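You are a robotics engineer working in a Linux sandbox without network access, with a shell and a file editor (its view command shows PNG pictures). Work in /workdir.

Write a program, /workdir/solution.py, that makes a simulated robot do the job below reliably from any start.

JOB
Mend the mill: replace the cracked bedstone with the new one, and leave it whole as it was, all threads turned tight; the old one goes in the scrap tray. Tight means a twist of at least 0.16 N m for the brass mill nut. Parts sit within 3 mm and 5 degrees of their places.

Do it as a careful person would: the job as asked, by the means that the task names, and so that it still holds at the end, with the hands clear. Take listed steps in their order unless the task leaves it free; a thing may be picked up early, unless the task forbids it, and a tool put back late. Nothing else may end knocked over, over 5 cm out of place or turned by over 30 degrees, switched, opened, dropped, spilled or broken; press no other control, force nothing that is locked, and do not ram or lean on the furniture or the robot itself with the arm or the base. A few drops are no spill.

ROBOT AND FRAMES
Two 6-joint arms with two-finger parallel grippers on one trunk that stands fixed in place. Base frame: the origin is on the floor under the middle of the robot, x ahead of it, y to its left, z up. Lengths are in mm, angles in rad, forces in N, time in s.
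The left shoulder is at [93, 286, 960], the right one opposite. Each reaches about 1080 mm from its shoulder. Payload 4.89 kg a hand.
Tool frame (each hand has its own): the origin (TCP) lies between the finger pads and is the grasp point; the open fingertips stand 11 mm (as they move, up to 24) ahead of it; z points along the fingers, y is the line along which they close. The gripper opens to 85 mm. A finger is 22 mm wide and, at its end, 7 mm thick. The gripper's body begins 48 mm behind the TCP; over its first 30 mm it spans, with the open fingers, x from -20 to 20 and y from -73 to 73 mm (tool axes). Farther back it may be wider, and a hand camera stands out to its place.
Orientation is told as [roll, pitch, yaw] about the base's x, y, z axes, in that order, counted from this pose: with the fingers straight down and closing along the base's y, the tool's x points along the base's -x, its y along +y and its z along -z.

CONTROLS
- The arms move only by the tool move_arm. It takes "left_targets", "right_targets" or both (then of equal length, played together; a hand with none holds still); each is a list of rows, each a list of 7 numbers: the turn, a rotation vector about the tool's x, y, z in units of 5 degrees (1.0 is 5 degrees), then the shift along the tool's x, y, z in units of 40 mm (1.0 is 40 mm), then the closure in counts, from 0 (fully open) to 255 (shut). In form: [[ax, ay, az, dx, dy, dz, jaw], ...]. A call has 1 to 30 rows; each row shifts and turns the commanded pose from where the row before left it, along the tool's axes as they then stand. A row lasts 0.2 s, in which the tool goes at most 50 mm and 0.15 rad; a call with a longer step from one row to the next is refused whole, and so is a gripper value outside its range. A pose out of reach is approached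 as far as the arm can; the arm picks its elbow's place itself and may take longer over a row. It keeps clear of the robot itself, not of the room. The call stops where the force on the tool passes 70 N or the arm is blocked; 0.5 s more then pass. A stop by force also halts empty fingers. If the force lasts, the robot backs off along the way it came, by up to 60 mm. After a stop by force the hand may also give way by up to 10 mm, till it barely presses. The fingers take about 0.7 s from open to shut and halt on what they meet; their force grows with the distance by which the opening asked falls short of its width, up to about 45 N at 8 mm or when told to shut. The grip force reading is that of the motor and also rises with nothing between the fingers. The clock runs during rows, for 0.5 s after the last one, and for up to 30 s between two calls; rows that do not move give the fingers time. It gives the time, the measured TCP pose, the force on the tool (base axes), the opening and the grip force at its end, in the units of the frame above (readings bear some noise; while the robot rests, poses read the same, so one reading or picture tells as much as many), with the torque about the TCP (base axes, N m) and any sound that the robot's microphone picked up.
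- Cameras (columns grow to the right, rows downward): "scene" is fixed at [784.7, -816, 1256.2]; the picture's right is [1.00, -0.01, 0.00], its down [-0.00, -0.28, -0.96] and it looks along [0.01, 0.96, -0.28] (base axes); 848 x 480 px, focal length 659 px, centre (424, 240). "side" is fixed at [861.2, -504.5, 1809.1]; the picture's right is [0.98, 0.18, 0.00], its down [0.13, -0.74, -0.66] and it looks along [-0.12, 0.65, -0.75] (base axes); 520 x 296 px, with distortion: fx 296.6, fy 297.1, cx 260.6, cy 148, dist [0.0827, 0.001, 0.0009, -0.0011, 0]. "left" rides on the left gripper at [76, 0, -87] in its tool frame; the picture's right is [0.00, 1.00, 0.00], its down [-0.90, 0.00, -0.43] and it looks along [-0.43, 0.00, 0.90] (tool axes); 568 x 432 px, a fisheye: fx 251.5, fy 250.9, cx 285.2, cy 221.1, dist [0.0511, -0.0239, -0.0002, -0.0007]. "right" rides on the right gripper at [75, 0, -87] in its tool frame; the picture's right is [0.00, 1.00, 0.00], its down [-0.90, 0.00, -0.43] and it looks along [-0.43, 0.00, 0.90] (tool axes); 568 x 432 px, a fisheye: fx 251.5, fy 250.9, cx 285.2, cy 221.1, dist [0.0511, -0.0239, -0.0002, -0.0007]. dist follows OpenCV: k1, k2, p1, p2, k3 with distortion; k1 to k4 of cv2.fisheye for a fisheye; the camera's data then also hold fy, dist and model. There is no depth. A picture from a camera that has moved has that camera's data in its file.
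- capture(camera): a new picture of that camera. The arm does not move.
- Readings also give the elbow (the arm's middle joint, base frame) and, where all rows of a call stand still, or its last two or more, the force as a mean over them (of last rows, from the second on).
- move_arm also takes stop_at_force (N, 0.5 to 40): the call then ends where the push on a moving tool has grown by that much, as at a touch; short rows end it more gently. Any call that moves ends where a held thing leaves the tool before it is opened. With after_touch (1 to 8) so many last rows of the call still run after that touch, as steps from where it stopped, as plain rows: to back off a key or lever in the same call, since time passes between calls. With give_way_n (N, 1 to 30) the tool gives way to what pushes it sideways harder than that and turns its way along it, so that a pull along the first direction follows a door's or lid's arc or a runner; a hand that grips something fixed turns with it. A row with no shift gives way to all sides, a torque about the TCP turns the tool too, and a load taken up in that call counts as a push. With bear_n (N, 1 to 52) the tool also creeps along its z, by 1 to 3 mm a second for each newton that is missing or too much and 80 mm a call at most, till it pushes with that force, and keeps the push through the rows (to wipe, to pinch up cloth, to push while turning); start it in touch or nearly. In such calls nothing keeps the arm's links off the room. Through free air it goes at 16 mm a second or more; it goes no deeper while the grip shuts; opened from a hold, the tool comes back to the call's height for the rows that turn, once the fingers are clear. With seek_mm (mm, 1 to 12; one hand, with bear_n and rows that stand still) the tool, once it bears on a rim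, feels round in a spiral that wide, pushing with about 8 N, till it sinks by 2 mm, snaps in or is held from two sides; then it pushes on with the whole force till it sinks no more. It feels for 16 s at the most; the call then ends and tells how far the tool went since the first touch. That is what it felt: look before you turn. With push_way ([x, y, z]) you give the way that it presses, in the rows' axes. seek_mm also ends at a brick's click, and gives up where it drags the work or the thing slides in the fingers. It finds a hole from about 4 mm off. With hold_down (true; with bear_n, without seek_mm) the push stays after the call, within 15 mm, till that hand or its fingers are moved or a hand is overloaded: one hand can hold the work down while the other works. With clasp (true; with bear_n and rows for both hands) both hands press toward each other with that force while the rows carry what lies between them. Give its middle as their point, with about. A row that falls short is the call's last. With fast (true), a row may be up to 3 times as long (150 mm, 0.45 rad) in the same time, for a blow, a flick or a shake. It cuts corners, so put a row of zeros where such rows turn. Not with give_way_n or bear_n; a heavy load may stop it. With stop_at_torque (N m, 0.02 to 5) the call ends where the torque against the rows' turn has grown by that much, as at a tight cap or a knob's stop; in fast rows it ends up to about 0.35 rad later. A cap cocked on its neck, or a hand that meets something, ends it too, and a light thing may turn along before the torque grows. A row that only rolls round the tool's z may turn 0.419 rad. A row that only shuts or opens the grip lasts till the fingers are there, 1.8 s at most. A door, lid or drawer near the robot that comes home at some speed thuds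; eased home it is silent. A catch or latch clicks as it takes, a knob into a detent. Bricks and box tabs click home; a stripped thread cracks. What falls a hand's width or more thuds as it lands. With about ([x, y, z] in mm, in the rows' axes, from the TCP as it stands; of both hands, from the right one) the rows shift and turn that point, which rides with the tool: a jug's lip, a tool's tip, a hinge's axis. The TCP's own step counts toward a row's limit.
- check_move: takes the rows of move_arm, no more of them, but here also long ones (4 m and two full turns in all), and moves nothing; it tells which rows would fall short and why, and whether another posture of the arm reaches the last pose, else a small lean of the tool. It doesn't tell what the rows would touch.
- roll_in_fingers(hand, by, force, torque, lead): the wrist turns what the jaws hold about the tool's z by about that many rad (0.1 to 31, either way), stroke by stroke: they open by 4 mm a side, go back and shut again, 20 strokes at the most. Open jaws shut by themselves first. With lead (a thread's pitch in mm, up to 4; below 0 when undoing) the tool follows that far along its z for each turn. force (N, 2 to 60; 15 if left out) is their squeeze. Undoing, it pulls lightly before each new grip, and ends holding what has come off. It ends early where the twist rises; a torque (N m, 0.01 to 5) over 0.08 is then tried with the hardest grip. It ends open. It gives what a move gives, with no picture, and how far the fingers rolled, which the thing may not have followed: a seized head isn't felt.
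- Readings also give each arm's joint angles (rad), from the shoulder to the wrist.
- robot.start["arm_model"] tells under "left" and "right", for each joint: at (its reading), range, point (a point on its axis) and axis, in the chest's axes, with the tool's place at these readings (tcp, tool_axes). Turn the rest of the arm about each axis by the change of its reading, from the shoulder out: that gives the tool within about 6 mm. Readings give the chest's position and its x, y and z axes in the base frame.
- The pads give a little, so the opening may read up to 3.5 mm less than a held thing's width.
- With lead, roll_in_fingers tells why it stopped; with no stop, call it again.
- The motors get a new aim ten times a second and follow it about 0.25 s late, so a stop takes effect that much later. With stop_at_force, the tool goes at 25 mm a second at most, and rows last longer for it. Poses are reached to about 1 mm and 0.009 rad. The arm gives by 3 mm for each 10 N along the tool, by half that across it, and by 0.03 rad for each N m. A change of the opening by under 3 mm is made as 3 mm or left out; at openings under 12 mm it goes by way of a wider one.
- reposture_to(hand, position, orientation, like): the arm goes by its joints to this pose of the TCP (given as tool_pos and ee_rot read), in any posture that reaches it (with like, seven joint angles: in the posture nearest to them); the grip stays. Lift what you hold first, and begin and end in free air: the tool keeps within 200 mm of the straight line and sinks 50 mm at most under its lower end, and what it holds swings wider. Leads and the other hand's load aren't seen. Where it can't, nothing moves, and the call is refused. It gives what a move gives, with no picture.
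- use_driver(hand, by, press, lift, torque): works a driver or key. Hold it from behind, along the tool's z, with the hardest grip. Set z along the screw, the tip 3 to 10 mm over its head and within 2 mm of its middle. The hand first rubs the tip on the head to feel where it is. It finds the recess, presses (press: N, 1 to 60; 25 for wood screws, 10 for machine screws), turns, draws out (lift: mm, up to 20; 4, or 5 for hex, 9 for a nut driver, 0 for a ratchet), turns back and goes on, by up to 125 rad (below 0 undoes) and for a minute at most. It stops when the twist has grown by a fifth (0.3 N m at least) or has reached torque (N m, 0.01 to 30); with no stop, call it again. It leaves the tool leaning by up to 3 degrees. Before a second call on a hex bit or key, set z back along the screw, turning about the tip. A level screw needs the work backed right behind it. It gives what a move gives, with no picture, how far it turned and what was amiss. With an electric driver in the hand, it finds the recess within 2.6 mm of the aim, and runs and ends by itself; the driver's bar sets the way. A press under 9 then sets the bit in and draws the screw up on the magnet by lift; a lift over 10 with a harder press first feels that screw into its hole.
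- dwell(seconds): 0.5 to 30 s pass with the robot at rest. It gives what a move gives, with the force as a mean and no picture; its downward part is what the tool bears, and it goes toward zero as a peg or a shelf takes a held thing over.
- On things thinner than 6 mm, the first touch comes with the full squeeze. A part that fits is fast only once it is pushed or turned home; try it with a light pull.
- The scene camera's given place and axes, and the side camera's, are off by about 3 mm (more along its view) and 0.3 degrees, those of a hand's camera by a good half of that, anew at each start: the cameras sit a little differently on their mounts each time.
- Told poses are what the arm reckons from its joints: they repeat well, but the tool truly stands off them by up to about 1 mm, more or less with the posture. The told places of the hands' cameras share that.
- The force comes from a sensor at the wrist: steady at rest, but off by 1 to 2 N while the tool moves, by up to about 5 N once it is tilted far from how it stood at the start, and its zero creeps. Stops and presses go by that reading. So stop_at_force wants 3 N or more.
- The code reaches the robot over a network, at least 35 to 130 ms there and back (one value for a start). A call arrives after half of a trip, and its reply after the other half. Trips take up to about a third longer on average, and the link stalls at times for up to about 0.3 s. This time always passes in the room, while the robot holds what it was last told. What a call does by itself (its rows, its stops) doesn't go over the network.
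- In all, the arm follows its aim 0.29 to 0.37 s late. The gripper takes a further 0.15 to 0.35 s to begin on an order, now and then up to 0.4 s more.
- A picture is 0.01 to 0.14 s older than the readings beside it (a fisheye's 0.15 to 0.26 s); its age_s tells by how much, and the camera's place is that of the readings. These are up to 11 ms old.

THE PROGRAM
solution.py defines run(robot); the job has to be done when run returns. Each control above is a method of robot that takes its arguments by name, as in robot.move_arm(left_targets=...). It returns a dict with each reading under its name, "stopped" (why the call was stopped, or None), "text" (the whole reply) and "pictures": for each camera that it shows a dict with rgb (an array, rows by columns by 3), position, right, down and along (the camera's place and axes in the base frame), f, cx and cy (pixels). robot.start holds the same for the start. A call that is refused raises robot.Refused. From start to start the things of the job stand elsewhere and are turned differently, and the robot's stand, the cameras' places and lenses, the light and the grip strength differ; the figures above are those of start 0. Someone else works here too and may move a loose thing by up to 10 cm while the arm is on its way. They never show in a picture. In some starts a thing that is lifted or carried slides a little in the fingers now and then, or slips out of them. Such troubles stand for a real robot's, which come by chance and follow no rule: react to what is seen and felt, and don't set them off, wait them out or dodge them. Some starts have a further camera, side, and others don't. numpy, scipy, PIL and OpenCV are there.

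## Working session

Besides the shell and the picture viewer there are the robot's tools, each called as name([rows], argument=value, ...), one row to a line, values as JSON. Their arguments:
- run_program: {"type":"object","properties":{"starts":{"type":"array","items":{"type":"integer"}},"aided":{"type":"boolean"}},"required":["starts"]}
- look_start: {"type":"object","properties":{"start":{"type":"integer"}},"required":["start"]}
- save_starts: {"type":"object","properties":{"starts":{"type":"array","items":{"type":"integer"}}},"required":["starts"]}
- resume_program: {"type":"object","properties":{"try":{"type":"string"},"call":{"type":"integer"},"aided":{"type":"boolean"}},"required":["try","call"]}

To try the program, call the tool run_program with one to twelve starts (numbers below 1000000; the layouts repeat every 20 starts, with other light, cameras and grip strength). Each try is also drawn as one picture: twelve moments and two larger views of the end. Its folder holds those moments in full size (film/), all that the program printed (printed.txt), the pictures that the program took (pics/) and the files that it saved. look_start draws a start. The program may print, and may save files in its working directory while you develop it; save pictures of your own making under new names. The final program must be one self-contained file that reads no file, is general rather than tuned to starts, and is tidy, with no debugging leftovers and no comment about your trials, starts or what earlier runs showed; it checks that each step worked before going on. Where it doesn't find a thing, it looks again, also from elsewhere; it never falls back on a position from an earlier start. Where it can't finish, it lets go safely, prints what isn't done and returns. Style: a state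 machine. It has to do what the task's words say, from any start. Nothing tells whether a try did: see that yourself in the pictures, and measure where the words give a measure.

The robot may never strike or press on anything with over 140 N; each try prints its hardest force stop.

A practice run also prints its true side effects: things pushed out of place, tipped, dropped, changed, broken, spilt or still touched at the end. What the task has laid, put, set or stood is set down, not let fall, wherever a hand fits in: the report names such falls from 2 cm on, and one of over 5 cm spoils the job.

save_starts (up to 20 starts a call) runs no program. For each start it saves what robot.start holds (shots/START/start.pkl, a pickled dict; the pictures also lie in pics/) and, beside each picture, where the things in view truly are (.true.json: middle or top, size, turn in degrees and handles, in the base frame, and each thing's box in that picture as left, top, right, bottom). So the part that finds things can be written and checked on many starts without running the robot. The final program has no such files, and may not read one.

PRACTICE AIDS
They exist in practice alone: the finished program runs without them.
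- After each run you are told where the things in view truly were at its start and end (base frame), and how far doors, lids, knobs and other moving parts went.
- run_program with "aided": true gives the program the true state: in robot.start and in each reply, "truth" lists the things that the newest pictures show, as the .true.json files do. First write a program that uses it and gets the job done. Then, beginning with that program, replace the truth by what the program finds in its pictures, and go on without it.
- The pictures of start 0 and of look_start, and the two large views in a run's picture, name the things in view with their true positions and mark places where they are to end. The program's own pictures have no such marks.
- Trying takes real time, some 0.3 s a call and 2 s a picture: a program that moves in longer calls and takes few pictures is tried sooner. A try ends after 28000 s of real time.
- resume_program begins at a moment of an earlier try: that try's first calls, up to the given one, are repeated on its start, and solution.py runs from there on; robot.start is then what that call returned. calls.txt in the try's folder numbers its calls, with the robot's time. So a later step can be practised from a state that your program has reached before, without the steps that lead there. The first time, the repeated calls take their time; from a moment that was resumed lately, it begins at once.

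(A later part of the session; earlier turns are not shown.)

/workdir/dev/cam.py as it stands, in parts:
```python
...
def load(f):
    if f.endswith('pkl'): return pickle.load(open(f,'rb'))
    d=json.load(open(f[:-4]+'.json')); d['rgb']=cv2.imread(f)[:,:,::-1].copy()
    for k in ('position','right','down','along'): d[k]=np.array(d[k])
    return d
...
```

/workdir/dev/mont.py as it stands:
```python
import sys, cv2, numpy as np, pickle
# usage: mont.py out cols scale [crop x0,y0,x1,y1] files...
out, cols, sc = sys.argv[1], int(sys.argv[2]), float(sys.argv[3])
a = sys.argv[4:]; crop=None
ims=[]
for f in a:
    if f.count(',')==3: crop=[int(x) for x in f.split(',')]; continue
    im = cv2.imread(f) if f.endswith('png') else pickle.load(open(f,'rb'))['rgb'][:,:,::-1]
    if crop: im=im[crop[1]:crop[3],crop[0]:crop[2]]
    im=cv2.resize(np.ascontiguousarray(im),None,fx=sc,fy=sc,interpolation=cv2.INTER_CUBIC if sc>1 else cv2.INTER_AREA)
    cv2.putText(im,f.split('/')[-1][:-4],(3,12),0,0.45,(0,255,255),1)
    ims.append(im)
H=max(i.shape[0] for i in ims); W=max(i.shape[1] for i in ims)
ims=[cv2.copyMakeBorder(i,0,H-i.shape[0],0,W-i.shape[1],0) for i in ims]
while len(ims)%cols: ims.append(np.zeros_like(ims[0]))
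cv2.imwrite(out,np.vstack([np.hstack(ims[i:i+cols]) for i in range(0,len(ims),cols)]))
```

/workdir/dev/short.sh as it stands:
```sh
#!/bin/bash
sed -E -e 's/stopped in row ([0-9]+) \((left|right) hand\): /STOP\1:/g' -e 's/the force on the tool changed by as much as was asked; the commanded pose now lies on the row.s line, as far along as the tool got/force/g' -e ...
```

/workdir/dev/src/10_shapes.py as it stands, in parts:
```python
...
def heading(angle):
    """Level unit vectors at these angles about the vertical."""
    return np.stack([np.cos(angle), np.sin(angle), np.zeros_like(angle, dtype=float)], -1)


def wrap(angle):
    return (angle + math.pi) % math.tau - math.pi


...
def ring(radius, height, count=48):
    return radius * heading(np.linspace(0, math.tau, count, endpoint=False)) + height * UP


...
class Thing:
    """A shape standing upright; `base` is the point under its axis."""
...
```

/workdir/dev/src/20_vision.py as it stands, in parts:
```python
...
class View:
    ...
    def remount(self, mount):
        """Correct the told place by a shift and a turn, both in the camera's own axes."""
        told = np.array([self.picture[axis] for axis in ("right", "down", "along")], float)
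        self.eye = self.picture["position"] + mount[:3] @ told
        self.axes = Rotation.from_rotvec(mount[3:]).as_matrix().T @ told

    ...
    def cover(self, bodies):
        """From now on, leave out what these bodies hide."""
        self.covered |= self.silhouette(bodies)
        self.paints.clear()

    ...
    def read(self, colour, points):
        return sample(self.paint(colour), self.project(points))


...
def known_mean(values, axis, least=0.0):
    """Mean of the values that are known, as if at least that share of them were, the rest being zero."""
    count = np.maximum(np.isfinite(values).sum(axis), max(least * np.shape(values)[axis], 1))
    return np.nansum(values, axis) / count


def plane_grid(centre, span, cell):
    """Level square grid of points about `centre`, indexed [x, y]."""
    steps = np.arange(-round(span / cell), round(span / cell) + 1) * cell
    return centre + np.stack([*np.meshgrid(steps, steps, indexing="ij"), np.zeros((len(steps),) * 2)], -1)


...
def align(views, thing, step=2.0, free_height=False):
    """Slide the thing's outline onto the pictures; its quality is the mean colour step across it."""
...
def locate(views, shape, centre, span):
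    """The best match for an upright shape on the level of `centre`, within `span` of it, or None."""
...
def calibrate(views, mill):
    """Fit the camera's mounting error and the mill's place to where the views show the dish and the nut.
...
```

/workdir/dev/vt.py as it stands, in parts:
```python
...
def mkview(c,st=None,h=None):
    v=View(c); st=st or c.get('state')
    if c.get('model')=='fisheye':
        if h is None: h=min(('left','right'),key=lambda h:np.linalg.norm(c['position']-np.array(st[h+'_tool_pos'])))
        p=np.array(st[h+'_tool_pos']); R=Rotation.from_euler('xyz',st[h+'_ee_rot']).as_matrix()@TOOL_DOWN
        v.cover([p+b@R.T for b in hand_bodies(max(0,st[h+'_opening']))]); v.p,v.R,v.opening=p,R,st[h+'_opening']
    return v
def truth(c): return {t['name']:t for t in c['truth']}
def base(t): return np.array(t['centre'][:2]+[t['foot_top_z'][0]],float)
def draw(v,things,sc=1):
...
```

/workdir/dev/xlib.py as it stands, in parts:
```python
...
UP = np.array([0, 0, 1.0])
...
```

```bash
cd /workdir; ls runs; R=runs/004_start31; python3 dev/mont.py v/m.png 3 1 $R/A.pkl $R/B.pkl $R/C.pkl $R/D.pkl $R/E.pkl; python3 - <<'E'
import pickle
st=pickle.load(open('/workdir/shots/0/start.pkl','rb'))
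print({k:v for k,v in st.items() if k not in('pictures','text')})
E
cat dev/e3.py; cat shots/0/pics/000_scene.true.json | head -c 2500
```

```text
002_start0
003_start2
003_start3
003_start5
004_start21
004_start24
004_start29
004_start30
004_start31
004_start32
004_start33
004_start35
004_start36
004_start37
004_start38
004_start39
{'stopped': None, 't': 0.0, 'left_tool_pos': [512.1, 392.2, 1163.4], 'left_ee_rot': [0.0, 0.0, 0.0], 'left_wrist_force': [0.0, 0.0, 0.0], 'left_ft_torque': [0.0, 0.0, 0.0], 'left_opening': 85.3, 'left_grip_force': 0.0, 'left_joint angles': [-0.239, -0.138, 0.0, 1.648, 1.51, 1.571, -0.239], 'left_elbow': [5.0, 398.9, 1381.1], 'right_tool_pos': [569.3, -167.0, 1146.3], 'right_ee_rot': [0.0, -0.002, 0.0], 'right_wrist_force': [0.0, 0.0, 0.0], 'right_ft_torque': [0.0, 0.0, 0.0], 'right_opening': 85.3, 'right_grip_force': 0.1, 'right_joint angles': [0.223, 0.143, 0.0, 1.41, 1.553, 1.571, 0.223], 'right_elbow': [117.0, -399.9, 1380.9], 'chest position': [0.0, 0.3, 960.2], 'chest axes': [[1.0, 0.0, 0.0], [0.0, 1.0, 0.0], [0.0, 0.0, 1.0]], 'arm_model': {'left': {'at': [-0.23876, -0.13875, 0.0, 1.64689, 1.50901, 1.57097, -0.23824], 'range': [[-2.96706, 2.96706], [-1.65806, 1.95477], [0.0, 0.0], [0.03491, 2.86234], [-1.15192, 4.76475], [-2.96706, 2.96706], [-3.05433, 3.05433]], 'point': [[60.0, 420.0, 0.0], [92.6, 285.9, 0.0], [92.6, 285.9, 0.0], [4.6, 399.3, 420.9], [384.7, 491.8, 445.5], [414.7, 368.4, 445.5], [512.0, 392.1, 345.6]], 'axis': [[0.0, 0.0, -1.0], [-0.2365, 0.9716, 0.0], [0.0, 0.0, 0.0], [-0.2365, 0.9716, 0.0], [0.2365, -0.9716, 0.0], [0.9716, 0.2365, 0.0009], [-0.0008, -0.0004, 1.0]], 'slides': [False, False, False, False, False, False, False], 'tcp': [512.1, 392.2, 203.5], 'tool_axes': [[-1.0, -0.0005, -0.0008], [-0.0005, 1.0, 0.0004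], [0.0008, 0.0004, -1.0]]}, 'right': {'at': [0.22323, 0.14242, 0.0, 1.40935, 1.55352, 1.57097, 0.22375], 'range': [[-2.96706, 2.96706], [-1.65806, 1.95477], [0.0, 0.0], [0.03491, 2.86234], [-1.15192, 4.76475], [-2.96706, 2.96706], [-3.05433, 3.05433]], 'point': [[60.0, -420.0, 0.0], [29.5, -285.4, 0.0], [29.5, -285.4, 0.0], [117.3, -399.8, 420.7], [499.5, -313.0, 428.1], [471.4, -189.2, 428.1], [569.1, -167.0, 328.3]], 'axis': [[0.0, 0.0, 1.0], [-0.2214, 0.9752, 0.0], [0.0, 0.0, 0.0], [-0.2214, 0.9752, 0.0], [0.2214, -0.9752, 0.0], [-0.9752, -0.2214, -0.0016], [0.0016, 0.0002, -1.0]], 'slides': [False, False, False, False, False, False, False], 'tcp': [569.3, -167.0, 186.2], 'tool_axes': [[-1.0, 0.0006, -0.0016], [0.0006, 1.0, 0.0002], [0.0016, 0.0002, -1.0]]}}}
def run(robot):
    b = Bot(robot)
    m = np.array(thing(robot.start, 'green mill')['centre'][:2]+[800.0])
    h='left' if m[1]>0 else 'right'; sg=1 if h=='left' else -1
    o='right' if sg>0 else 'left'
    pickle.dump({k:v for k,v in robot.start.items()}, open('start.pkl','wb'))
    b.go(o,[420,-430*sg,1200])
    d=m[:2]-[60,420*sg]; az=math.atan2(d[1],d[0])+sg*math.asin(134/np.linalg.norm(d))
    def view(name,da,cam,z,lean=0.0):
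        a=az+da; u=np.array([math.cos(a),math.sin(a),0]); v=np.cross(UP,u)
        p=m+u*cam[0]+v*cam[1]+UP*z
        r=p[:2]-[60,420*sg]; lim=800 if z>250 else 900
        if np.linalg.norm(r)>lim: p[:2]-=r*(1-lim/np.linalg.norm(r))
        b.go(h,p,tool_axes(a,lean),turn=0.145); b.snap(h,name)
    view('A',1.05,(20,110),300)
    view('B',0,(-6,0),210,0.75)
    view('C',0,(50,0),300)
    view('D',-1.05,(20,-110),300)
    view('E',-2.75,(0,0),215)
{"time_s": 0.0, "things": [{"name": "green mill", "centre": [750.0, 206.0, 884.0], "size": [132.0, 132.0, 168.0], "yaw": -8.0, "tilt": 0, "foot_top_z": [800.0, 968.0], "box": [354, 296, 432, 348]}, {"name": "bedstone", "centre": [881.0, 14.0, 811.0], "size": [56.0, 56.0, 22.0], "yaw": -64.0, "tilt": 0, "foot_top_z": [800.0, 822.0], "box": [462, 364, 502, 397]}, {"name": "red runner stone", "centre": [750.0, 206.0, 873.0], "size": [56.0, 56.0, 22.0], "yaw": -8.0, "tilt": 0, "foot_top_z": [862.0, 884.0], "box": [375, 281, 409, 303]}, {"name": "copper hopper", "centre": [750.0, 206.0, 901.0], "size": [54.0, 54.0, 34.0], "yaw": -8.0, "tilt": 0, "foot_top_z": [884.0, 918.0], "box": [376, 261, 409, 288]}, {"name": "steel collar", "centre": [750.0, 206.0, 925.0], "size": [24.0, 24.0, 14.0], "yaw": -8.0, "tilt": 0, "foot_top_z": [918.0, 932.0], "box": [385, 258, 399, 267]}, {"name": "green crank", "centre": [781.0, 202.0, 953.0], "size": [87.0, 26.0, 44.0], "yaw": -8.0, "tilt": 3, "foot_top_z": [929.0, 977.0], "box": [384, 233, 438, 262]}, {"name": "brass mill nut", "centre": [750.0, 206.0, 963.0], "size": [30.0, 30.0, 16.0], "yaw": -8.0, "tilt": 0, "foot_top_z": [955.0, 971.0], "box": [382, 232, 401, 245]}, {"name": "cracked bedstone", "centre": [750.0, 206.0, 851.0], "size": [56.0, 56.0, 22.0], "yaw": -8.0, "tilt": 0, "foot_top_z": [840.0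, 862.0], "box": [376, 299, 410, 316]}, {"name": "scrap", "top": [1015.0, -53.0, 804.0], "size": [124.0, 104.0], "yaw": 45.0}, {"name": "beech paint case", "centre": [438.0, 523.0, 817.0], "size": [320.0, 150.0, 35.0], "yaw": -45.0, "tilt": 0, "foot_top_z": [800.0, 835.0], "box": [182, 235, 326, 299]}, {"name": "gilded panel", "centre": [700.0, 594.0, 809.0], "size": [120.0, 160.0, 18.0], "yaw": -44.0, "tilt": 0, "foot_top_z": [800.0, 818.0], "box": [331, 241, 419, 275]}]}
```

View /workdir/v/m.png

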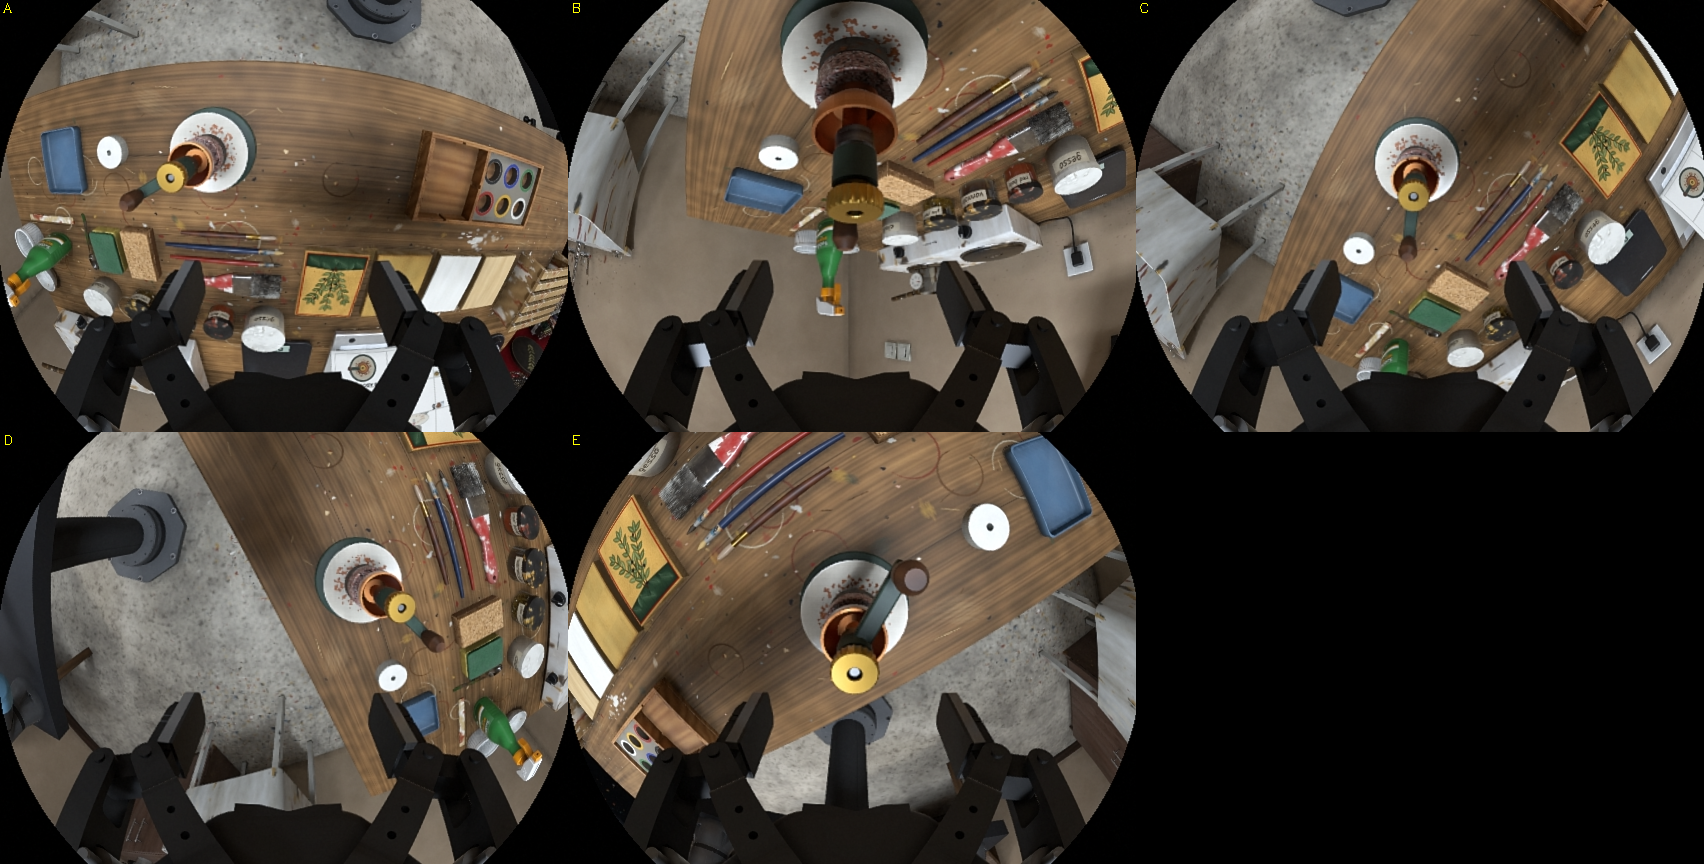

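View /workdir/start0/pics/000_scene.png

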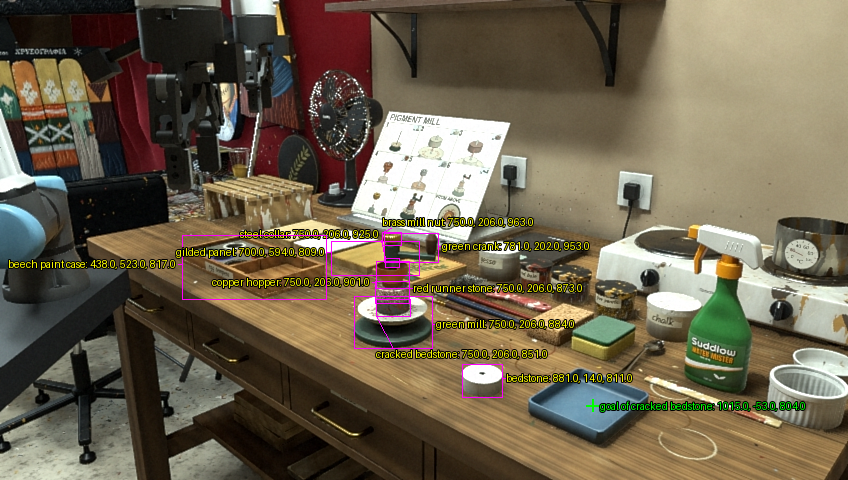

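```bash
cd /workdir; python3 - <<'E'
import json,glob,numpy as np,cv2,pickle
for s in range(20):
    th={t['name']:t for t in json.load(open(f'shots/{s}/pics/000_scene.true.json'))['things']}
    for c in ('left','right','side'):
        try:
            for t in json.load(open(f'shots/{s}/pics/000_{c}.true.json'))['things']: th.setdefault(t['name'],t)
        except Exception as e: pass
    g=lambda n:(th[n].get('centre') or th[n].get('top'))[:2] if n in th else None
    print(s,'mill',g('green mill'),'ck',th['green crank']['yaw'],'new',g('bedstone'),'tray',g('scrap'),th['scrap']['yaw'],'case',g('beech paint case'),th.get('beech paint case',{}).get('yaw'),[k for k in th if k not in('green mill','bedstone','scrap','beech paint case','red runner stone','copper hopper','steel collar','green crank','brass mill nut','cracked bedstone')])
ims=[]
im=cv2.imread('shots/0/pics/000_scene.png')[100:240,330:520]; cv2.imwrite('v/m.png',cv2.resize(im,None,fx=5,fy=5,interpolation=cv2.INTER_CUBIC))
E
```

```text
0 mill [750.0, 206.0] ck -8.0 new [881.0, 14.0] tray [1015.0, -53.0] 45.0 case [438.0, 523.0] -45.0 ['gilded panel']
1 mill [744.0, 233.0] ck -25.0 new [873.0, 173.0] tray [909.0, 53.0] 45.0 case [332.0, 629.0] -45.0 ['finished olive panel', 'gilded panel', 'agate burnisher']
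2 mill [687.0, 221.0] ck -42.0 new [773.0, 107.0] tray [944.0, 18.0] 45.0 case [368.0, 594.0] -45.0 []
3 mill [559.0, -308.0] ck -79.0 new [558.0, -518.0] tray [580.0, -655.0] 0.0 case [580.0, 160.0] -90.0 []
4 mill [732.0, 234.0] ck -120.0 new [927.0, 211.0] tray [952.0, 24.0] 139.0 case None None []
5 mill [745.0, 305.0] ck -23.0 new [858.0, 180.0] tray [950.0, 62.0] -5.0 case None None []
6 mill [779.0, 186.0] ck -75.0 new [908.0, 36.0] tray [1015.0, -53.0] 45.0 case [438.0, 523.0] -45.0 []
7 mill [752.0, 278.0] ck -6.0 new [913.0, 128.0] tray [1015.0, 18.0] 45.0 case [438.0, 594.0] -45.0 ['finished olive panel', 'gilded panel']
8 mill [739.0, 193.0] ck -89.0 new [810.0, 33.0] tray [979.0, -18.0] 45.0 case None None []
9 mill [777.0, 333.0] ck -102.0 new [888.0, 178.0] tray [1050.0, 53.0] 45.0 case [474.0, 629.0] -45.0 []
10 mill [734.0, 363.0] ck -59.0 new [761.0, 207.0] tray [947.0, 147.0] 166.0 case [403.0, 700.0] -45.0 ['finished olive panel', 'gilded panel']
11 mill [811.0, 133.0] ck -18.0 new [945.0, 0.0] tray [1050.0, -88.0] 45.0 case None None []
12 mill [622.0, -259.0] ck -102.0 new [613.0, -585.0] tray [630.0, -705.0] 0.0 case [630.0, 110.0] -90.0 []
13 mill [687.0, 401.0] ck -19.0 new [781.0, 281.0] tray [979.0, 124.0] 45.0 case [403.0, 700.0] -45.0 []
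14 mill [767.0, 259.0] ck -87.0 new [865.0, 104.0] tray [979.0, 53.0] 45.0 case [403.0, 629.0] -45.0 []
15 mill [717.0, 268.0] ck -23.0 new [764.0, 48.0] tray [911.0, 43.0] -137.0 case [368.0, 594.0] -45.0 []
16 mill [761.0, 208.0] ck -68.0 new [866.0, 21.0] tray [1015.0, -53.0] 45.0 case None None []
17 mill [626.0, -304.0] ck -104.0 new [695.0, -487.0] tray [630.0, -605.0] 0.0 case None None []
18 mill [556.0, -206.0] ck -128.0 new [536.0, -423.0] tray [580.0, -655.0] 0.0 case None None ['scrap tray', 'water mister trigger']
19 mill [675.0, 313.0] ck -83.0 new [728.0, 156.0] tray [857.0, 72.0] 1.0 case [332.0, 629.0] -45.0 ['gilded panel', 'finished olive panel', 'gessoed panel']
```

View /workdir/v/m.png

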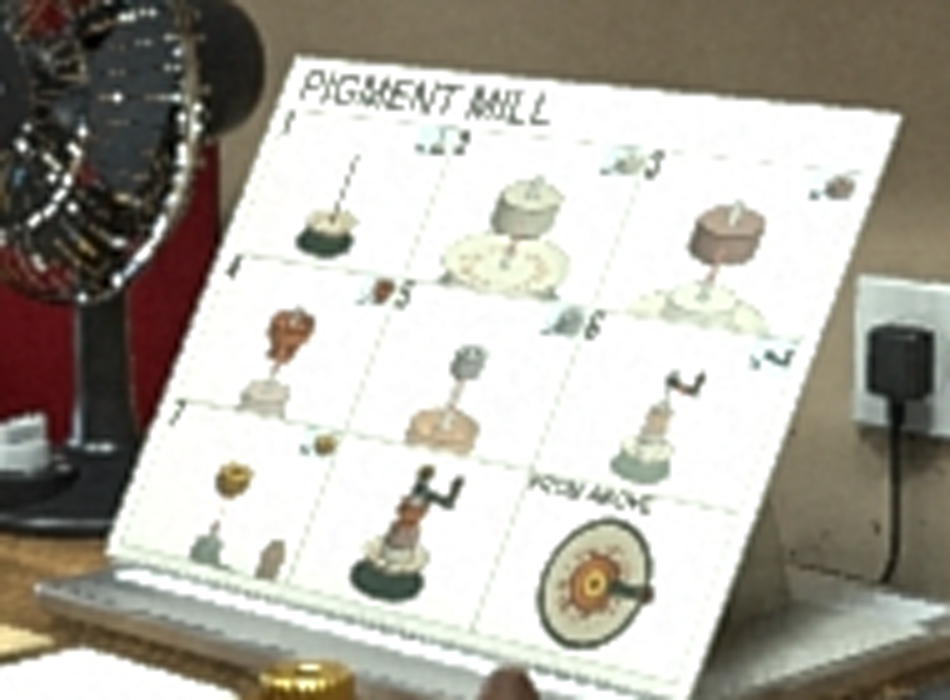

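```bash
cd /workdir; dev/short.sh runs/003_start3/printed.txt 190 | sed -n '1,62p' | grep -v "^ *\[" | cut -c1-150; echo ...; dev/short.sh runs/003_start3/printed.txt 190 | tail -42 | cut -c1-170
```

```text
over t 22.7 [558.9,-307.7,1004.5] [0.005,0.002,-2.145] F [-0.2,-0.5,0.2] T [0.08,-0.04,-0.01] open 0 27.4
touch t 24.7 [559.2,-307.6,994.7] [0.004,0,-2.145] F [-0.2,-0.2,0.5] T [0.05,-0.01,0.01] open 0 27.4 STOP8:force
at nut t 29.6 [559.6,-307.7,982.4] [0.005,0.002,-2.145] F [-0.2,-0.7,0.3] T [0.1,-0.03,0] open 44.3 0
wound t 30.7 [559.4,-308.1,982.5] [0.005,0.002,-2.794] F [-0.1,-0.6,0.3] T [0.11,-0.01,0] open 40.3 0.1
grip t 32.2 [559.2,-307.5,982.5] [0.002,0.002,-2.794] F [-0.8,1.9,0.3] T [0.14,0.01,0.01] open 29.4 30.5
 first t 33.1 [559.1,-307.3,982.6] [0.002,0.002,-2.398] F [-0.3,3.9,-0.2] T [0.1,0.04,-0.18] open 28.8 30
 half t 35.1 [557.7,-307.7,983.1] [0.002,-0.002,-0.046] F [-4.6,-1.3,0.3] T [0.23,0.17,-0.02] open 28.8 29.4
 turned 5.5 t 37.2 [559.2,-308.3,983.6] [0,0.003,2.704] F [-0.3,-0.6,-0.2] T [0.11,-0.08,-0.04] open 28.8 29.3
 pull t 38.1 [559.2,-308.3,983.6] [0,0.003,2.705] F [0,-0.3,-5.3] T [0.09,-0.1,-0.02] open 28.8 29
grip t 45.8 [559,-307.9,983.8] [0.002,0.009,-2.794] F [-0.9,1.9,0.1] T [0.17,0.01,0] open 30.1 32.6
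 turned 11 t 49.3 [559.2,-308,984.9] [-0.002,0.003,2.707] F [-0.3,0,0] T [0.03,-0.03,-0.03] open 30.1 31.7
 pull t 50.2 [559.2,-308,984.9] [0,0.003,2.707] F [0.6,-0.4,-6.1] T [0.1,-0.01,-0.01] open 30.1 31.8
grip t 57.5 [558.9,-307.7,984.9] [0.002,0.002,-2.794] F [-1.3,2.2,0.1] T [0.13,-0.06,-0.01] open 28.8 29.9
 turned 16.5 t 61 [558.8,-308,986] [0,0.003,2.705] F [-0.2,0.2,-0.5] T [0.11,-0.03,-0.03] open 28.8 30.9
 pull t 62 [558.8,-308,986] [0,0.003,2.705] F [-0.2,-0.3,-4.1] T [0.1,-0.05,-0.01] open 28.8 30.5
grip t 70.9 [558.8,-307.7,986.3] [0.004,0.003,-2.794] F [-0.7,1.1,-0.2] T [0.2,-0.01,0] open 30.1 32.2
 turned 22 t 74.4 [558.8,-307.9,987.5] [0.002,0.004,2.705] F [0.6,0.2,-1.9] T [0.11,0.03,-0.04] open 30.1 31.9
 pull t 75.3 [558.8,-307.9,987.5] [0.002,0.004,2.707] F [0.2,-0.3,-4.7] T [0.11,-0.01,-0.02] open 30.1 31.8
grip t 82.7 [558.8,-307.7,988] [0.005,0.002,-2.793] F [-1.4,1.7,0.3] T [0.17,-0.07,-0.01] open 28.8 30.1
 turned 27.5 t 86.2 [558.8,-307.8,989] [-0.002,0.003,2.703] F [-0.1,-0.2,0] T [0.11,-0.06,-0.02] open 28.8 30.7
 pull t 87.1 [558.8,-307.8,989] [-0.002,0.003,2.705] F [0.1,-0.4,-5.6] T [0.1,-0.08,0] open 28.8 30.2
grip t 94.6 [558.8,-307.7,989] [0.001,0.004,-2.796] F [-1.4,2,0.9] T [0.17,-0.03,0.01] open 30.1 31.6
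 turned 33 t 98.1 [558.6,-308,990.3] [0,0.005,2.707] F [-0.2,0.2,-3.1] T [0.08,-0.07,-0.04] open 30.1 32
 pull t 99.1 [558.6,-308,990.3] [0,0.005,2.709] F [-0.3,0,-6.1] T [0.07,-0.07,-0.01] open 30.1 32
grip t 106.6 [558.8,-307.8,990.8] [0.002,0.005,-2.796] F [-0.9,1.6,0.5] T [0.11,-0.05,0] open 28.8 30.6
 turned 38.5 t 110.2 [558.7,-308.5,991.9] [-0.001,0.007,2.707] F [-0.1,0,0.3] T [0.03,0,0] open 28.8 30.8
 pull t 111.1 [558.6,-308.3,993.8] [-0.001,0.007,2.707] F [-0.5,-0.1,-0.3] T [0.01,-0.06,-0.01] open 28.8 30.8
 pull2 t 112 [558.6,-308.5,994.9] [-0.001,0.007,2.707] F [-0.2,-0.6,-0.4] T [0.07,-0.03,0] open 28.8 30.7
nut up t 113.7 [558.5,-308.6,1019.8] [-0.001,0.007,2.707] F [-0.4,-0.6,-1.2] T [0.1,-0.06,-0.01] open 28.8 30.5
down brass mill nut want 827.1 t 121.1 [644.5,-428.7,829] [0.003,-0.009,-0.047] F [0,-0.3,0.8] T [0.07,-0.02,0] open 28.8 30.4 STOP6:force
at green crank t 130.6 [559.4,-308.9,960.7] [-0.005,-0.005,-1.377] F [-0.3,0,0.6] T [0.01,-0.04,0.01] open 41.2 0.1
gripped t 133 [558.7,-308,960.6] [-0.004,-0.004,-1.377] F [0.1,-0.3,0.5] T [0.08,-0.06,0] open 26 36
lifted green crank t 135.9 [558.7,-307.5,1010.9] [-0.005,-0.004,-1.377] F [-0.3,-0.6,-1.4] T [0.11,-0.04,-0.02] open 26 36
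down green crank want 828.5 t 141.3 [633.8,-188,827.9] [0.002,0,-1.386] F [-0.1,-0.4,1.4] T [0.09,-0.03,0] open 26 36.1 STOP7:force
at steel collar t 150.8 [559.7,-308.1,945.2] [0.002,0.005,-0.042] F [-0.3,-0.4,0.7] T [0.07,-0.04,0.01] open 41.2 0
gripped t 153.2 [558.5,-307.9,945.9] [0.002,0.005,-0.042] F [-0.3,-0.4,0.5] T [0.06,-0.04,0] open 23.2 30.9
lifted steel collar t 156.5 [558.3,-308,1010.9] [0.002,0.005,-0.042] F [-0.7,-0.4,-0.9] T [0.08,-0.1,-0.02] open 23.2 31
down steel collar want 827.6 t 161.4 [444,-297.9,828] [0.004,-0.005,-0.041] F [-0.1,-1.1,0.9] T [0.16,-0.05,0.01] open 23.2 30.3 STOP6:force
at copper hopper t 169.8 [559.6,-307.9,926.6] [-0.004,0,-0.042] F [-0.6,-0.5,0.5] T [0.07,-0.08,0.01] open 70.4 0
gripped t 172.7 [558.9,-308.7,926.8] [-0.002,-0.002,-0.042] F [-0.3,-0.4,0.6] T [0.07,-0.04,0] open 52.4 35.4
lifted copper hopper t 177.4 [558.7,-308.3,1025] [-0.002,-0.002,-0.042] F [-0.1,-0.9,-1] T [0.11,-0.01,-0.02] open 52.4 36
down copper hopper want 842.7 t 182.7 [558.9,-117.9,842.8] [-0.004,0.006,-0.051] F [-0.2,-0.3,1.2] T [0.07,-0.11,0] open 52.4 36.1 STOP6:force
...
gripped green crank t 367.5 [633.7,-187.3,828.4] [0,0,-1.379] F [-0.2,0,0.2] T [0.03,-0.05,0.02] open 26 35.8
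    [('crank',[639,-218,822],-80,0)]
    [('mill',[559,-308,884],-79,0)]
    [('crank',[565,-339,1005],-80,0),('mill',[559,-308,884],-79,0)]
hover t 371.7 [559.2,-308.3,1011.5] [0,0,-1.379] F [-0.4,0,-1.1] T [0.06,-0.05,0.01] open 26 36.2
enter dz -10.6 t 375.4 [559.2,-307.1,985.9] [0,0,-1.379] F [-0.4,0,-1.2] T [0.06,-0.06,0.01] open 26 36.2
seated want 960.5 t 376.6 [559.2,-307.2,983.3] [0,0,-1.379] F [-0.3,-0.5,-1.2] T [0.13,-0.05,0] open 26 35.6 STOP3:force
    [('crank',[565,-338,977],-80,0),('mill',[559,-308,884],-79,0)]
    [('crank',[564,-340,969],-81,6),('mill',[559,-308,884],-79,0)]
    [('nut',[645,-429,808],162,0)]
    [('nut',[645,-429,808],162,0)]
gripped brass mill nut t 388.2 [645.4,-428.3,826.9] [0.004,-0.003,-0.045] F [-0.6,-0.7,0.3] T [0.14,-0.1,0.01] open 28.8 29.9
    [('nut',[645,-429,808],162,0)]
    [('mill',[559,-308,884],-79,0)]
    [('nut',[559,-309,991],162,1),('mill',[559,-308,884],-79,0)]
hover t 392.7 [559.5,-308.2,1010.2] [-0.003,0.004,-0.045] F [-0.4,-1.1,-0.9] T [0.17,-0.07,0] open 28.8 29.8
enter dz -5.8 t 396 [559.1,-307.9,989.3] [-0.003,0.002,-0.045] F [-0.7,-0.6,0.3] T [0.11,-0.14,0.01] open 28.8 29.6 STOP9:force
    [('nut',[559,-308,970],162,0)]
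back turn t 398.3 [558.1,-307.8,986] [0,0,2.691] F [-0.3,-0.7,1.7] T [0.09,0.01,-0.44] open 29.1 30
    [('nut',[559,-308,971],164,0)]
screw t 402.2 [558.4,-307.8,984.8] [0.002,-0.003,-2.791] F [-2.5,-2.8,3.8] T [0.06,-0.04,0.04] open 29.1 29.8
    [('nut',[559,-308,969],-148,0),('mill',[559,-308,884],-79,0),('crank',[564,-339,952],-79,5)]
screw t 413.2 [558.8,-308.1,983.1] [0,0,-2.798] F [-1,-1.1,2.5] T [0.11,-0.06,0.04] open 29.4 31.4
    [('nut',[559,-308,968],-104,0),('mill',[559,-308,884],-79,0),('crank',[564,-339,952],-79,5)]
screw t 423.2 [558.8,-307.8,980.4] [0,0,-2.789] F [-0.5,-0.7,0.4] T [0.08,-0.08,0.03] open 29.1 30.8
    [('nut',[559,-308,967],-58,0),('mill',[559,-308,884],-79,0),('crank',[564,-339,952],-79,5)]
screw t 432.9 [558.7,-307.9,979.7] [-0.002,0,-2.798] F [-0.4,-0.9,3.3] T [0.08,-0.03,0.02] open 29.4 31.4
    [('nut',[559,-308,966],-13,0),('mill',[559,-308,884],-79,0),('crank',[564,-339,952],-79,5)]
screw t 442.8 [559,-307.7,977.7] [0,-0.002,-2.791] F [0.1,-1.1,-0.1] T [0.13,-0.02,0.03] open 29.1 30.6
    [('nut',[559,-308,965],32,0),('mill',[559,-308,884],-79,0),('crank',[564,-339,952],-79,5)]
screw t 452.5 [558.8,-307.9,976.2] [0,-0.001,-2.793] F [0.1,-1,0.3] T [0.11,-0.01,0.03] open 29.4 31.4
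    [('nut',[559,-308,964],77,0),('mill',[559,-308,884],-79,0),('crank',[564,-339,952],-79,5)]
screw t 462.2 [558.8,-307.9,975.4] [-0.002,0,-1.922] F [1.3,-1,0.6] T [0.13,0.15,-0.16] open 28.8 31 STOP14:the torque grew by the amount asked; the commanded pose is now
    [('nut',[559,-308,963],175,0),('mill',[559,-308,884],-79,0),('crank',[564,-339,953],-80,3)]
more t 463.1 [558.9,-307.9,975.4] [-0.002,0,-1.888] F [0.1,-0.8,0.1] T [0.12,0,0.19] open 28.8 30.9
    [('nut',[559,-308,963],177,0),('mill',[559,-308,884],-79,0),('crank',[564,-339,953],-80,3)]
more t 464.1 [558.9,-307.9,975.4] [-0.002,-0.002,-1.937] F [-0.2,-0.8,0.4] T [0.12,-0.03,0.23] open 28.8 30.8
    [('nut',[559,-308,963],174,0),('mill',[559,-308,884],-79,0),('crank',[565,-339,953],-80,3)]
more t 465 [558.9,-307.9,975.4] [-0.002,-0.002,-1.984] F [0,-1.4,0.2] T [0.19,-0.01,0.26] open 28.8 30.1
    [('nut',[559,-308,963],171,0),('mill',[559,-308,884],-79,0),('crank',[565,-339,953],-80,3)]
    [('nut',[559,-308,963],171,0),('mill',[559,-308,884],-79,0),('crank',[565,-339,953],-80,3)]
wall 982.4841401576996
```

```bash
cd /workdir/dev; cat > t2.py <<'E'
from vt import *
ims=[]
def body(b,r,h): return np.vstack([b+ring(r,0,16),b+ring(r,h,16)])
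for r in sorted(glob.glob('/workdir/runs/004_*')):
    cs=[load(f'{r}/{n}.pkl') for n in 'ACDE']; vs=[mkview(c) for c in cs]; th={}
    for c in cs: th.update(truth(c))
    m=base(th['green mill']); y=np.radians(th['green crank']['yaw'])
    for v in vs: v.cover([body(m,68,44),body(m,30,120),body(m,17,172),np.vstack([body(m+130*UP,12,10),body(m+130*UP+62*heading(y),12,48)])])
    g=plane_grid(m,520,4.0)
    w=np.array([v.read('wood',g) for v in vs])
    w=np.array([np.where(np.isfinite(a),ndimage.median_filter(np.nan_to_num(a,nan=1),3),np.nan) for a in w])
    n=np.isfinite(w).sum(0); lo=np.where(np.isfinite(w),w,1).min(0); me=known_mean(w,0)
    im=np.dstack([n/4.,me,lo*(n>0)])
    ims.append(np.uint8(im[::-1,::-1]*255))
cv2.imwrite('/workdir/v/m.png',cv2.resize(np.vstack([np.hstack(ims[i:i+4]) for i in range(0,12,4)]),None,fx=1.5,fy=1.5,interpolation=cv2.INTER_NEAREST))
E
python3 t2.py
```

```text
(no output)
```

View /workdir/v/m.png

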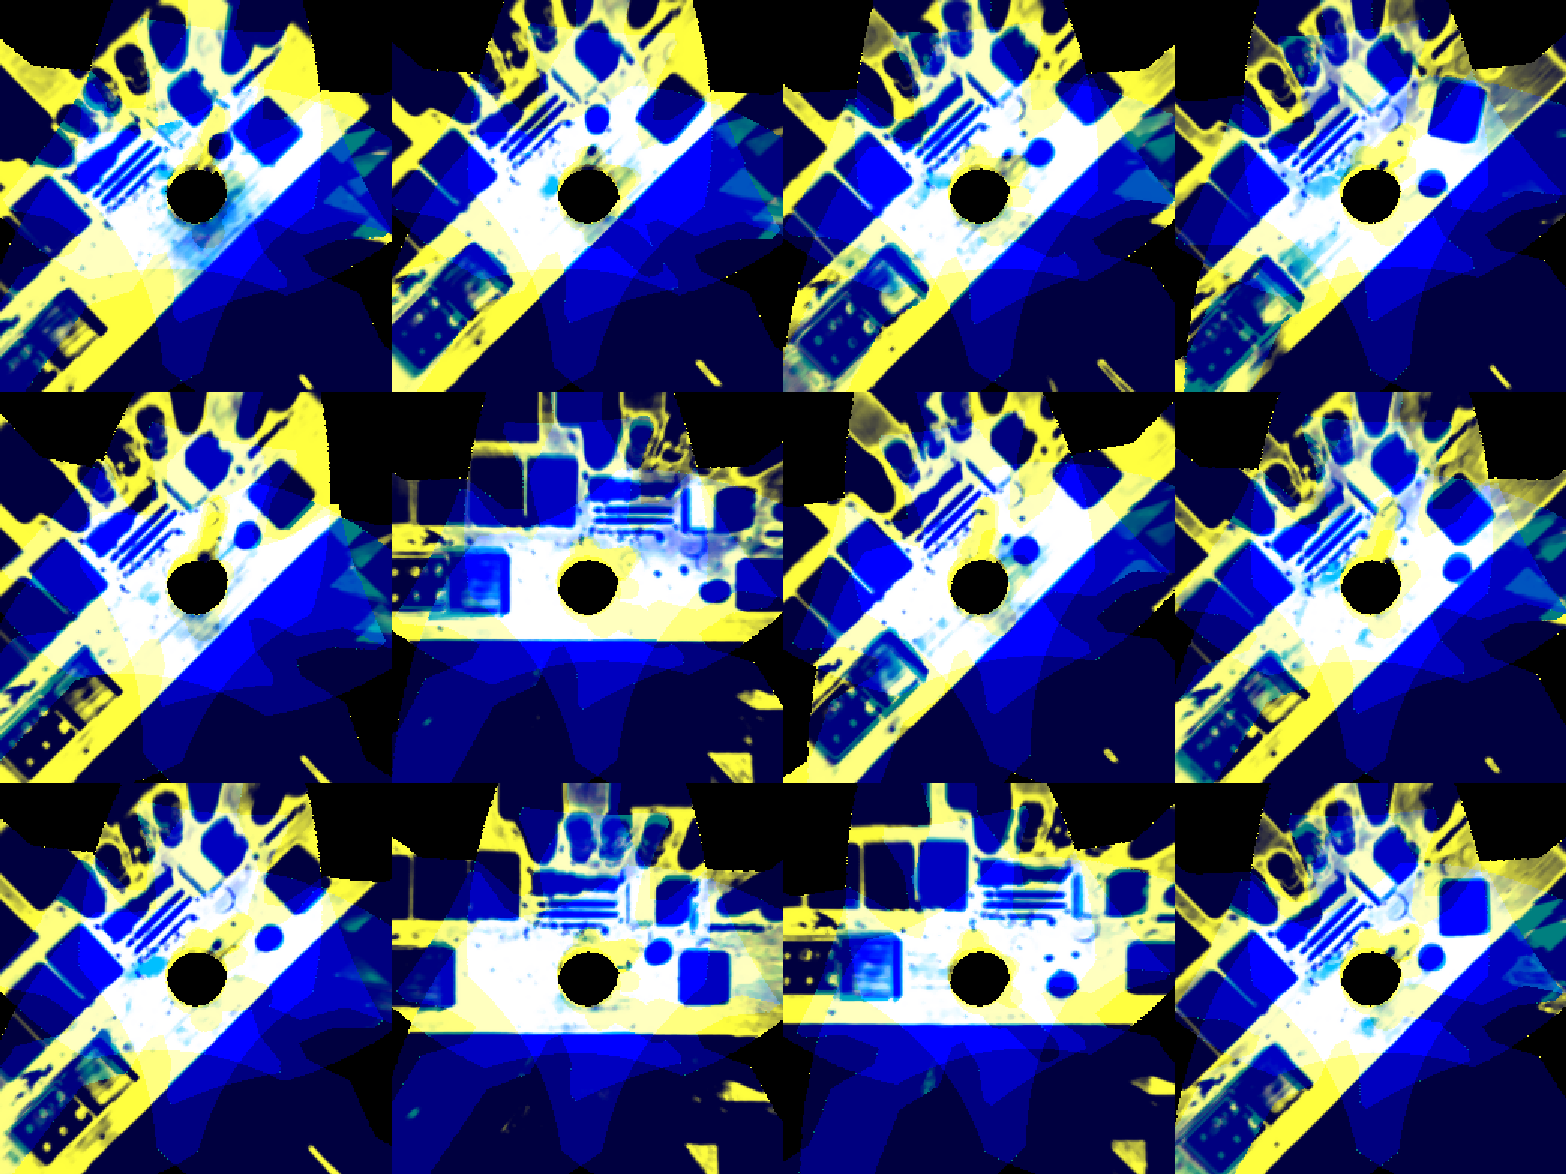

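```bash
cd /workdir/dev; ls ../runs/003_start3/*.pkl | xargs -n1 basename | tr '\n' ' '; cat > t3.py <<'E'
from vt import *
N={'nut':('brass mill nut',NUT),'crank':('green crank',CRANK),'collar':('steel collar',COLLAR),'hopper':('copper hopper',HOPPER),'stone':('red runner stone',RUNNER),'bedstone':('bedstone',NEW_STONE)}
def tb(t,sh):
    b=base(t); y=np.radians(t['yaw'])
    if sh is CRANK: b=b-31*heading(y)
    return Thing(sh,b,y)
ims=[]
for s in (2,3,5):
    r=f'/workdir/runs/003_start{s}'
    cs=[load(f'{r}/{n}.pkl') for n in ('s0','s1','c0','c1','c2','c3')]; vs=[mkview(c) for c in cs]
    m=base(truth(cs[-1])['green mill']); mount,mill=calibrate(vs,Thing(MILL,m)); print(s,mill.base-m,mount[:3])
    for pre in ('see','on'):
      for k,(name,sh) in N.items():
        try: c=load(f'{r}/{pre}_{k}.pkl')
        except Exception: continue
        th=truth(c)
        if name not in th: continue
        v=mkview(c); v.remount(mount); t=tb(th[name],sh); t0=time.time()
        a=align([v],replace(t,base=t.base+[2,-2,0]))
        if pre=='see':
            l=locate([v],sh,t.base+[40,30,0],130)
            print('  see',k,'align',(a.base-t.base)[:2],'%.2f'%a.quality,'locate',None if l is None else ((l.base-t.base)[:2],'%.2f'%l.quality),'yaw %.1f'%np.degrees(wrap(l.yaw-t.yaw)) if sh is CRANK else '','%.1fs'%(time.time()-t0))
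            if s==3: ims.append(draw(v,[l]))
        else:
            f=align([v],replace(t,base=t.base+[2,-2,0]),free_height=True)
            v2=mkview(c); v2.remount(mount); v2.cover([np.vstack([t.base+ring(sh.radius+1,0),t.base+ring(sh.radius+1,sh.height)])])
            mm=base(th['green mill']); d=align([v2],Thing(MILL,mm+[2,2,0]))
            print('  on ',k,'part',(a.base-t.base)[:2],'%.2f'%a.quality,'free',f.base-t.base,'%.2f'%f.quality,'dish',(d.base-mm)[:2],'%.2f'%d.quality,'tilt',th[name]['tilt'])
            if s==3: ims.append(draw(v,[a,d]))
ims=[i[0:380,100:470] for i in ims]
while len(ims)%4: ims.append(ims[0]*0)
cv2.imwrite('/workdir/v/m.png',np.vstack([np.hstack(ims[i:i+4]) for i in range(0,len(ims),4)]))
E
python3 t3.py
```

```text
c0.pkl c1.pkl c2.pkl c3.pkl done_bedstone.pkl done_collar.pkl done_crank.pkl done_hopper.pkl done_stone.pkl end.pkl off_copperhopper.pkl off_crackedbedstone.pkl off_greencrank.pkl off_nut.pkl off_redstone.pkl off_steelcollar.pkl on_bedstone.pkl on_collar.pkl on_crank.pkl on_hopper.pkl on_nut.pkl on_stone.pkl pre_copperhopper.pkl pre_crackedbedstone.pkl pre_greencrank.pkl pre_redstone.pkl pre_steelcollar.pkl put_bedstone.pkl put_collar.pkl put_crank.pkl put_hopper.pkl put_nut.pkl put_stone.pkl s0.pkl s1.pkl see_bedstone.pkl see_collar.pkl see_crank.pkl see_hopper.pkl see_nut.pkl see_stone.pkl 2 [0.2 1.1 1.2] [-0.2  1.3 -1.7]
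  see collar align [ 1.7 -3.1] 0.10 locate None  0.0s
  see hopper align [0.7 1.2] 0.76 locate (array([0.7, 1.2]), '0.76')  0.0s
  see stone align [0.  1.2] 0.65 locate (array([0. , 1.2]), '0.65')  0.0s
  see bedstone align [-0.7  0.7] 0.79 locate (array([-0.7,  0.7]), '0.79')  0.0s
  on  collar part [ 2.8 -2.5] 0.06 free [5.7 1.  9.1] 0.06 dish [0.3 0. ] 0.54 tilt 90
  on  hopper part [1.7 0.7] 0.66 free [ 3.3  0.7 -2. ] 0.68 dish [0.2 0.3] 0.67 tilt 1
  on  stone part [ 2.  -0.2] 0.12 free [-9.1  3.5  3. ] 0.21 dish [0.5 0.3] 0.75 tilt 0
  on  bedstone part [1.8 0.8] 0.28 free [-9.1  1.3  2. ] 0.44 dish [0.7 0.3] 0.79 tilt 0
3 [-1.6 -0.2 -1. ] [-0.5 -0.1 -2.9]
  see nut align [-1.3  0. ] 0.72 locate (array([-1.3,  0. ]), '0.72')  0.0s
  see crank align [-0.7  1.7] 0.63 locate (array([-0.7,  1.7]), '0.63') yaw -0.1 0.3s
  see collar align [-2.   0.2] 0.71 locate (array([-2. ,  0.2]), '0.71')  0.0s
  see hopper align [-2.  0.] 0.76 locate (array([-2.,  0.]), '0.76')  0.0s
  see stone align [-4.2  0.2] 0.76 locate (array([-4.2,  0.2]), '0.76')  0.0s
  see bedstone align [-3.7  1.5] 0.82 locate (array([-3.7,  1.5]), '0.82')  0.0s
  on  nut part [-0.7  0.3] 0.81 free [ 2.1  0.2 -3.9] 0.88 dish [-2.1 -0.3] 0.67 tilt 1
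  on  crank part [-0.7 -0.8] 0.64 free [ 0. -3. -3.] 0.66 dish [-1.3 -0.2] 0.74 tilt 0
  on  collar part [-1.  -0.3] 0.42 free [-3.1 -0.3  2.9] 0.43 dish [-2.5 -0.2] 0.65 tilt 0
  on  hopper part [-0.8  0. ] 0.61 free [ 0.6  0.2 -1.9] 0.64 dish [-2.5 -0.5] 0.80 tilt 0
  on  stone part [ 2. -2.] 0.28 free [ 1.4 -2.   0.2] 0.28 dish [-2.5 -0.5] 0.86 tilt 1
  on  bedstone part [ 2.3 -1.2] 0.40 free [-0.1 -1.   0.5] 0.42 dish [-2.5 -0.7] 0.86 tilt 0
5 [-0.7 -0.3  0.4] [ 0.9  0.  -1.4]
  see nut align [1.  0.3] 0.79 locate (array([1. , 0.3]), '0.79')  0.0s
  see crank align [1.8 0.5] 0.64 locate (array([1.8, 0.5]), '0.64') yaw -2.0 0.3s
  see collar align [-1.2  0.2] 0.77 locate (array([-1.2,  0.2]), '0.77')  0.0s
  see hopper align [-0.2  0.8] 0.67 locate (array([-0.2,  0.8]), '0.67')  0.0s
  see stone align [-0.8  0.2] 0.82 locate (array([-0.8,  0.2]), '0.82')  0.0s
  see bedstone align [-0.2  1. ] 0.88 locate (array([-0.2,  1. ]), '0.88')  0.0s
  on  nut part [-0.5  1. ] 0.20 free [-3.8  0.5  6.1] 0.20 dish [-0.7 -0.7] 0.68 tilt 0
  on  crank part [ 1.7 -0.5] 0.47 free [ 3.9 -1.5 -2.9] 0.49 dish [-0.5 -1. ] 0.67 tilt 8
  on  collar part [-1.2  1. ] 0.27 free [ 3.8  1.3 -8.1] 0.30 dish [-0.3 -0.5] 0.67 tilt 1
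  on  hopper part [-0.2  0. ] 0.63 free [ 2.5  0.  -3.2] 0.74 dish [-0.5 -0.5] 0.77 tilt 1
  on  stone part [ 2.3 -0.2] 0.22 free [-3.1  0.2  1. ] 0.25 dish [ 0.8 -0.3] 0.67 tilt 0
  on  bedstone part [3.6 1. ] 0.40 free [-3.1  0.5  0.8] 0.45 dish [ 0.8 -0.3] 0.72 tilt 0
```

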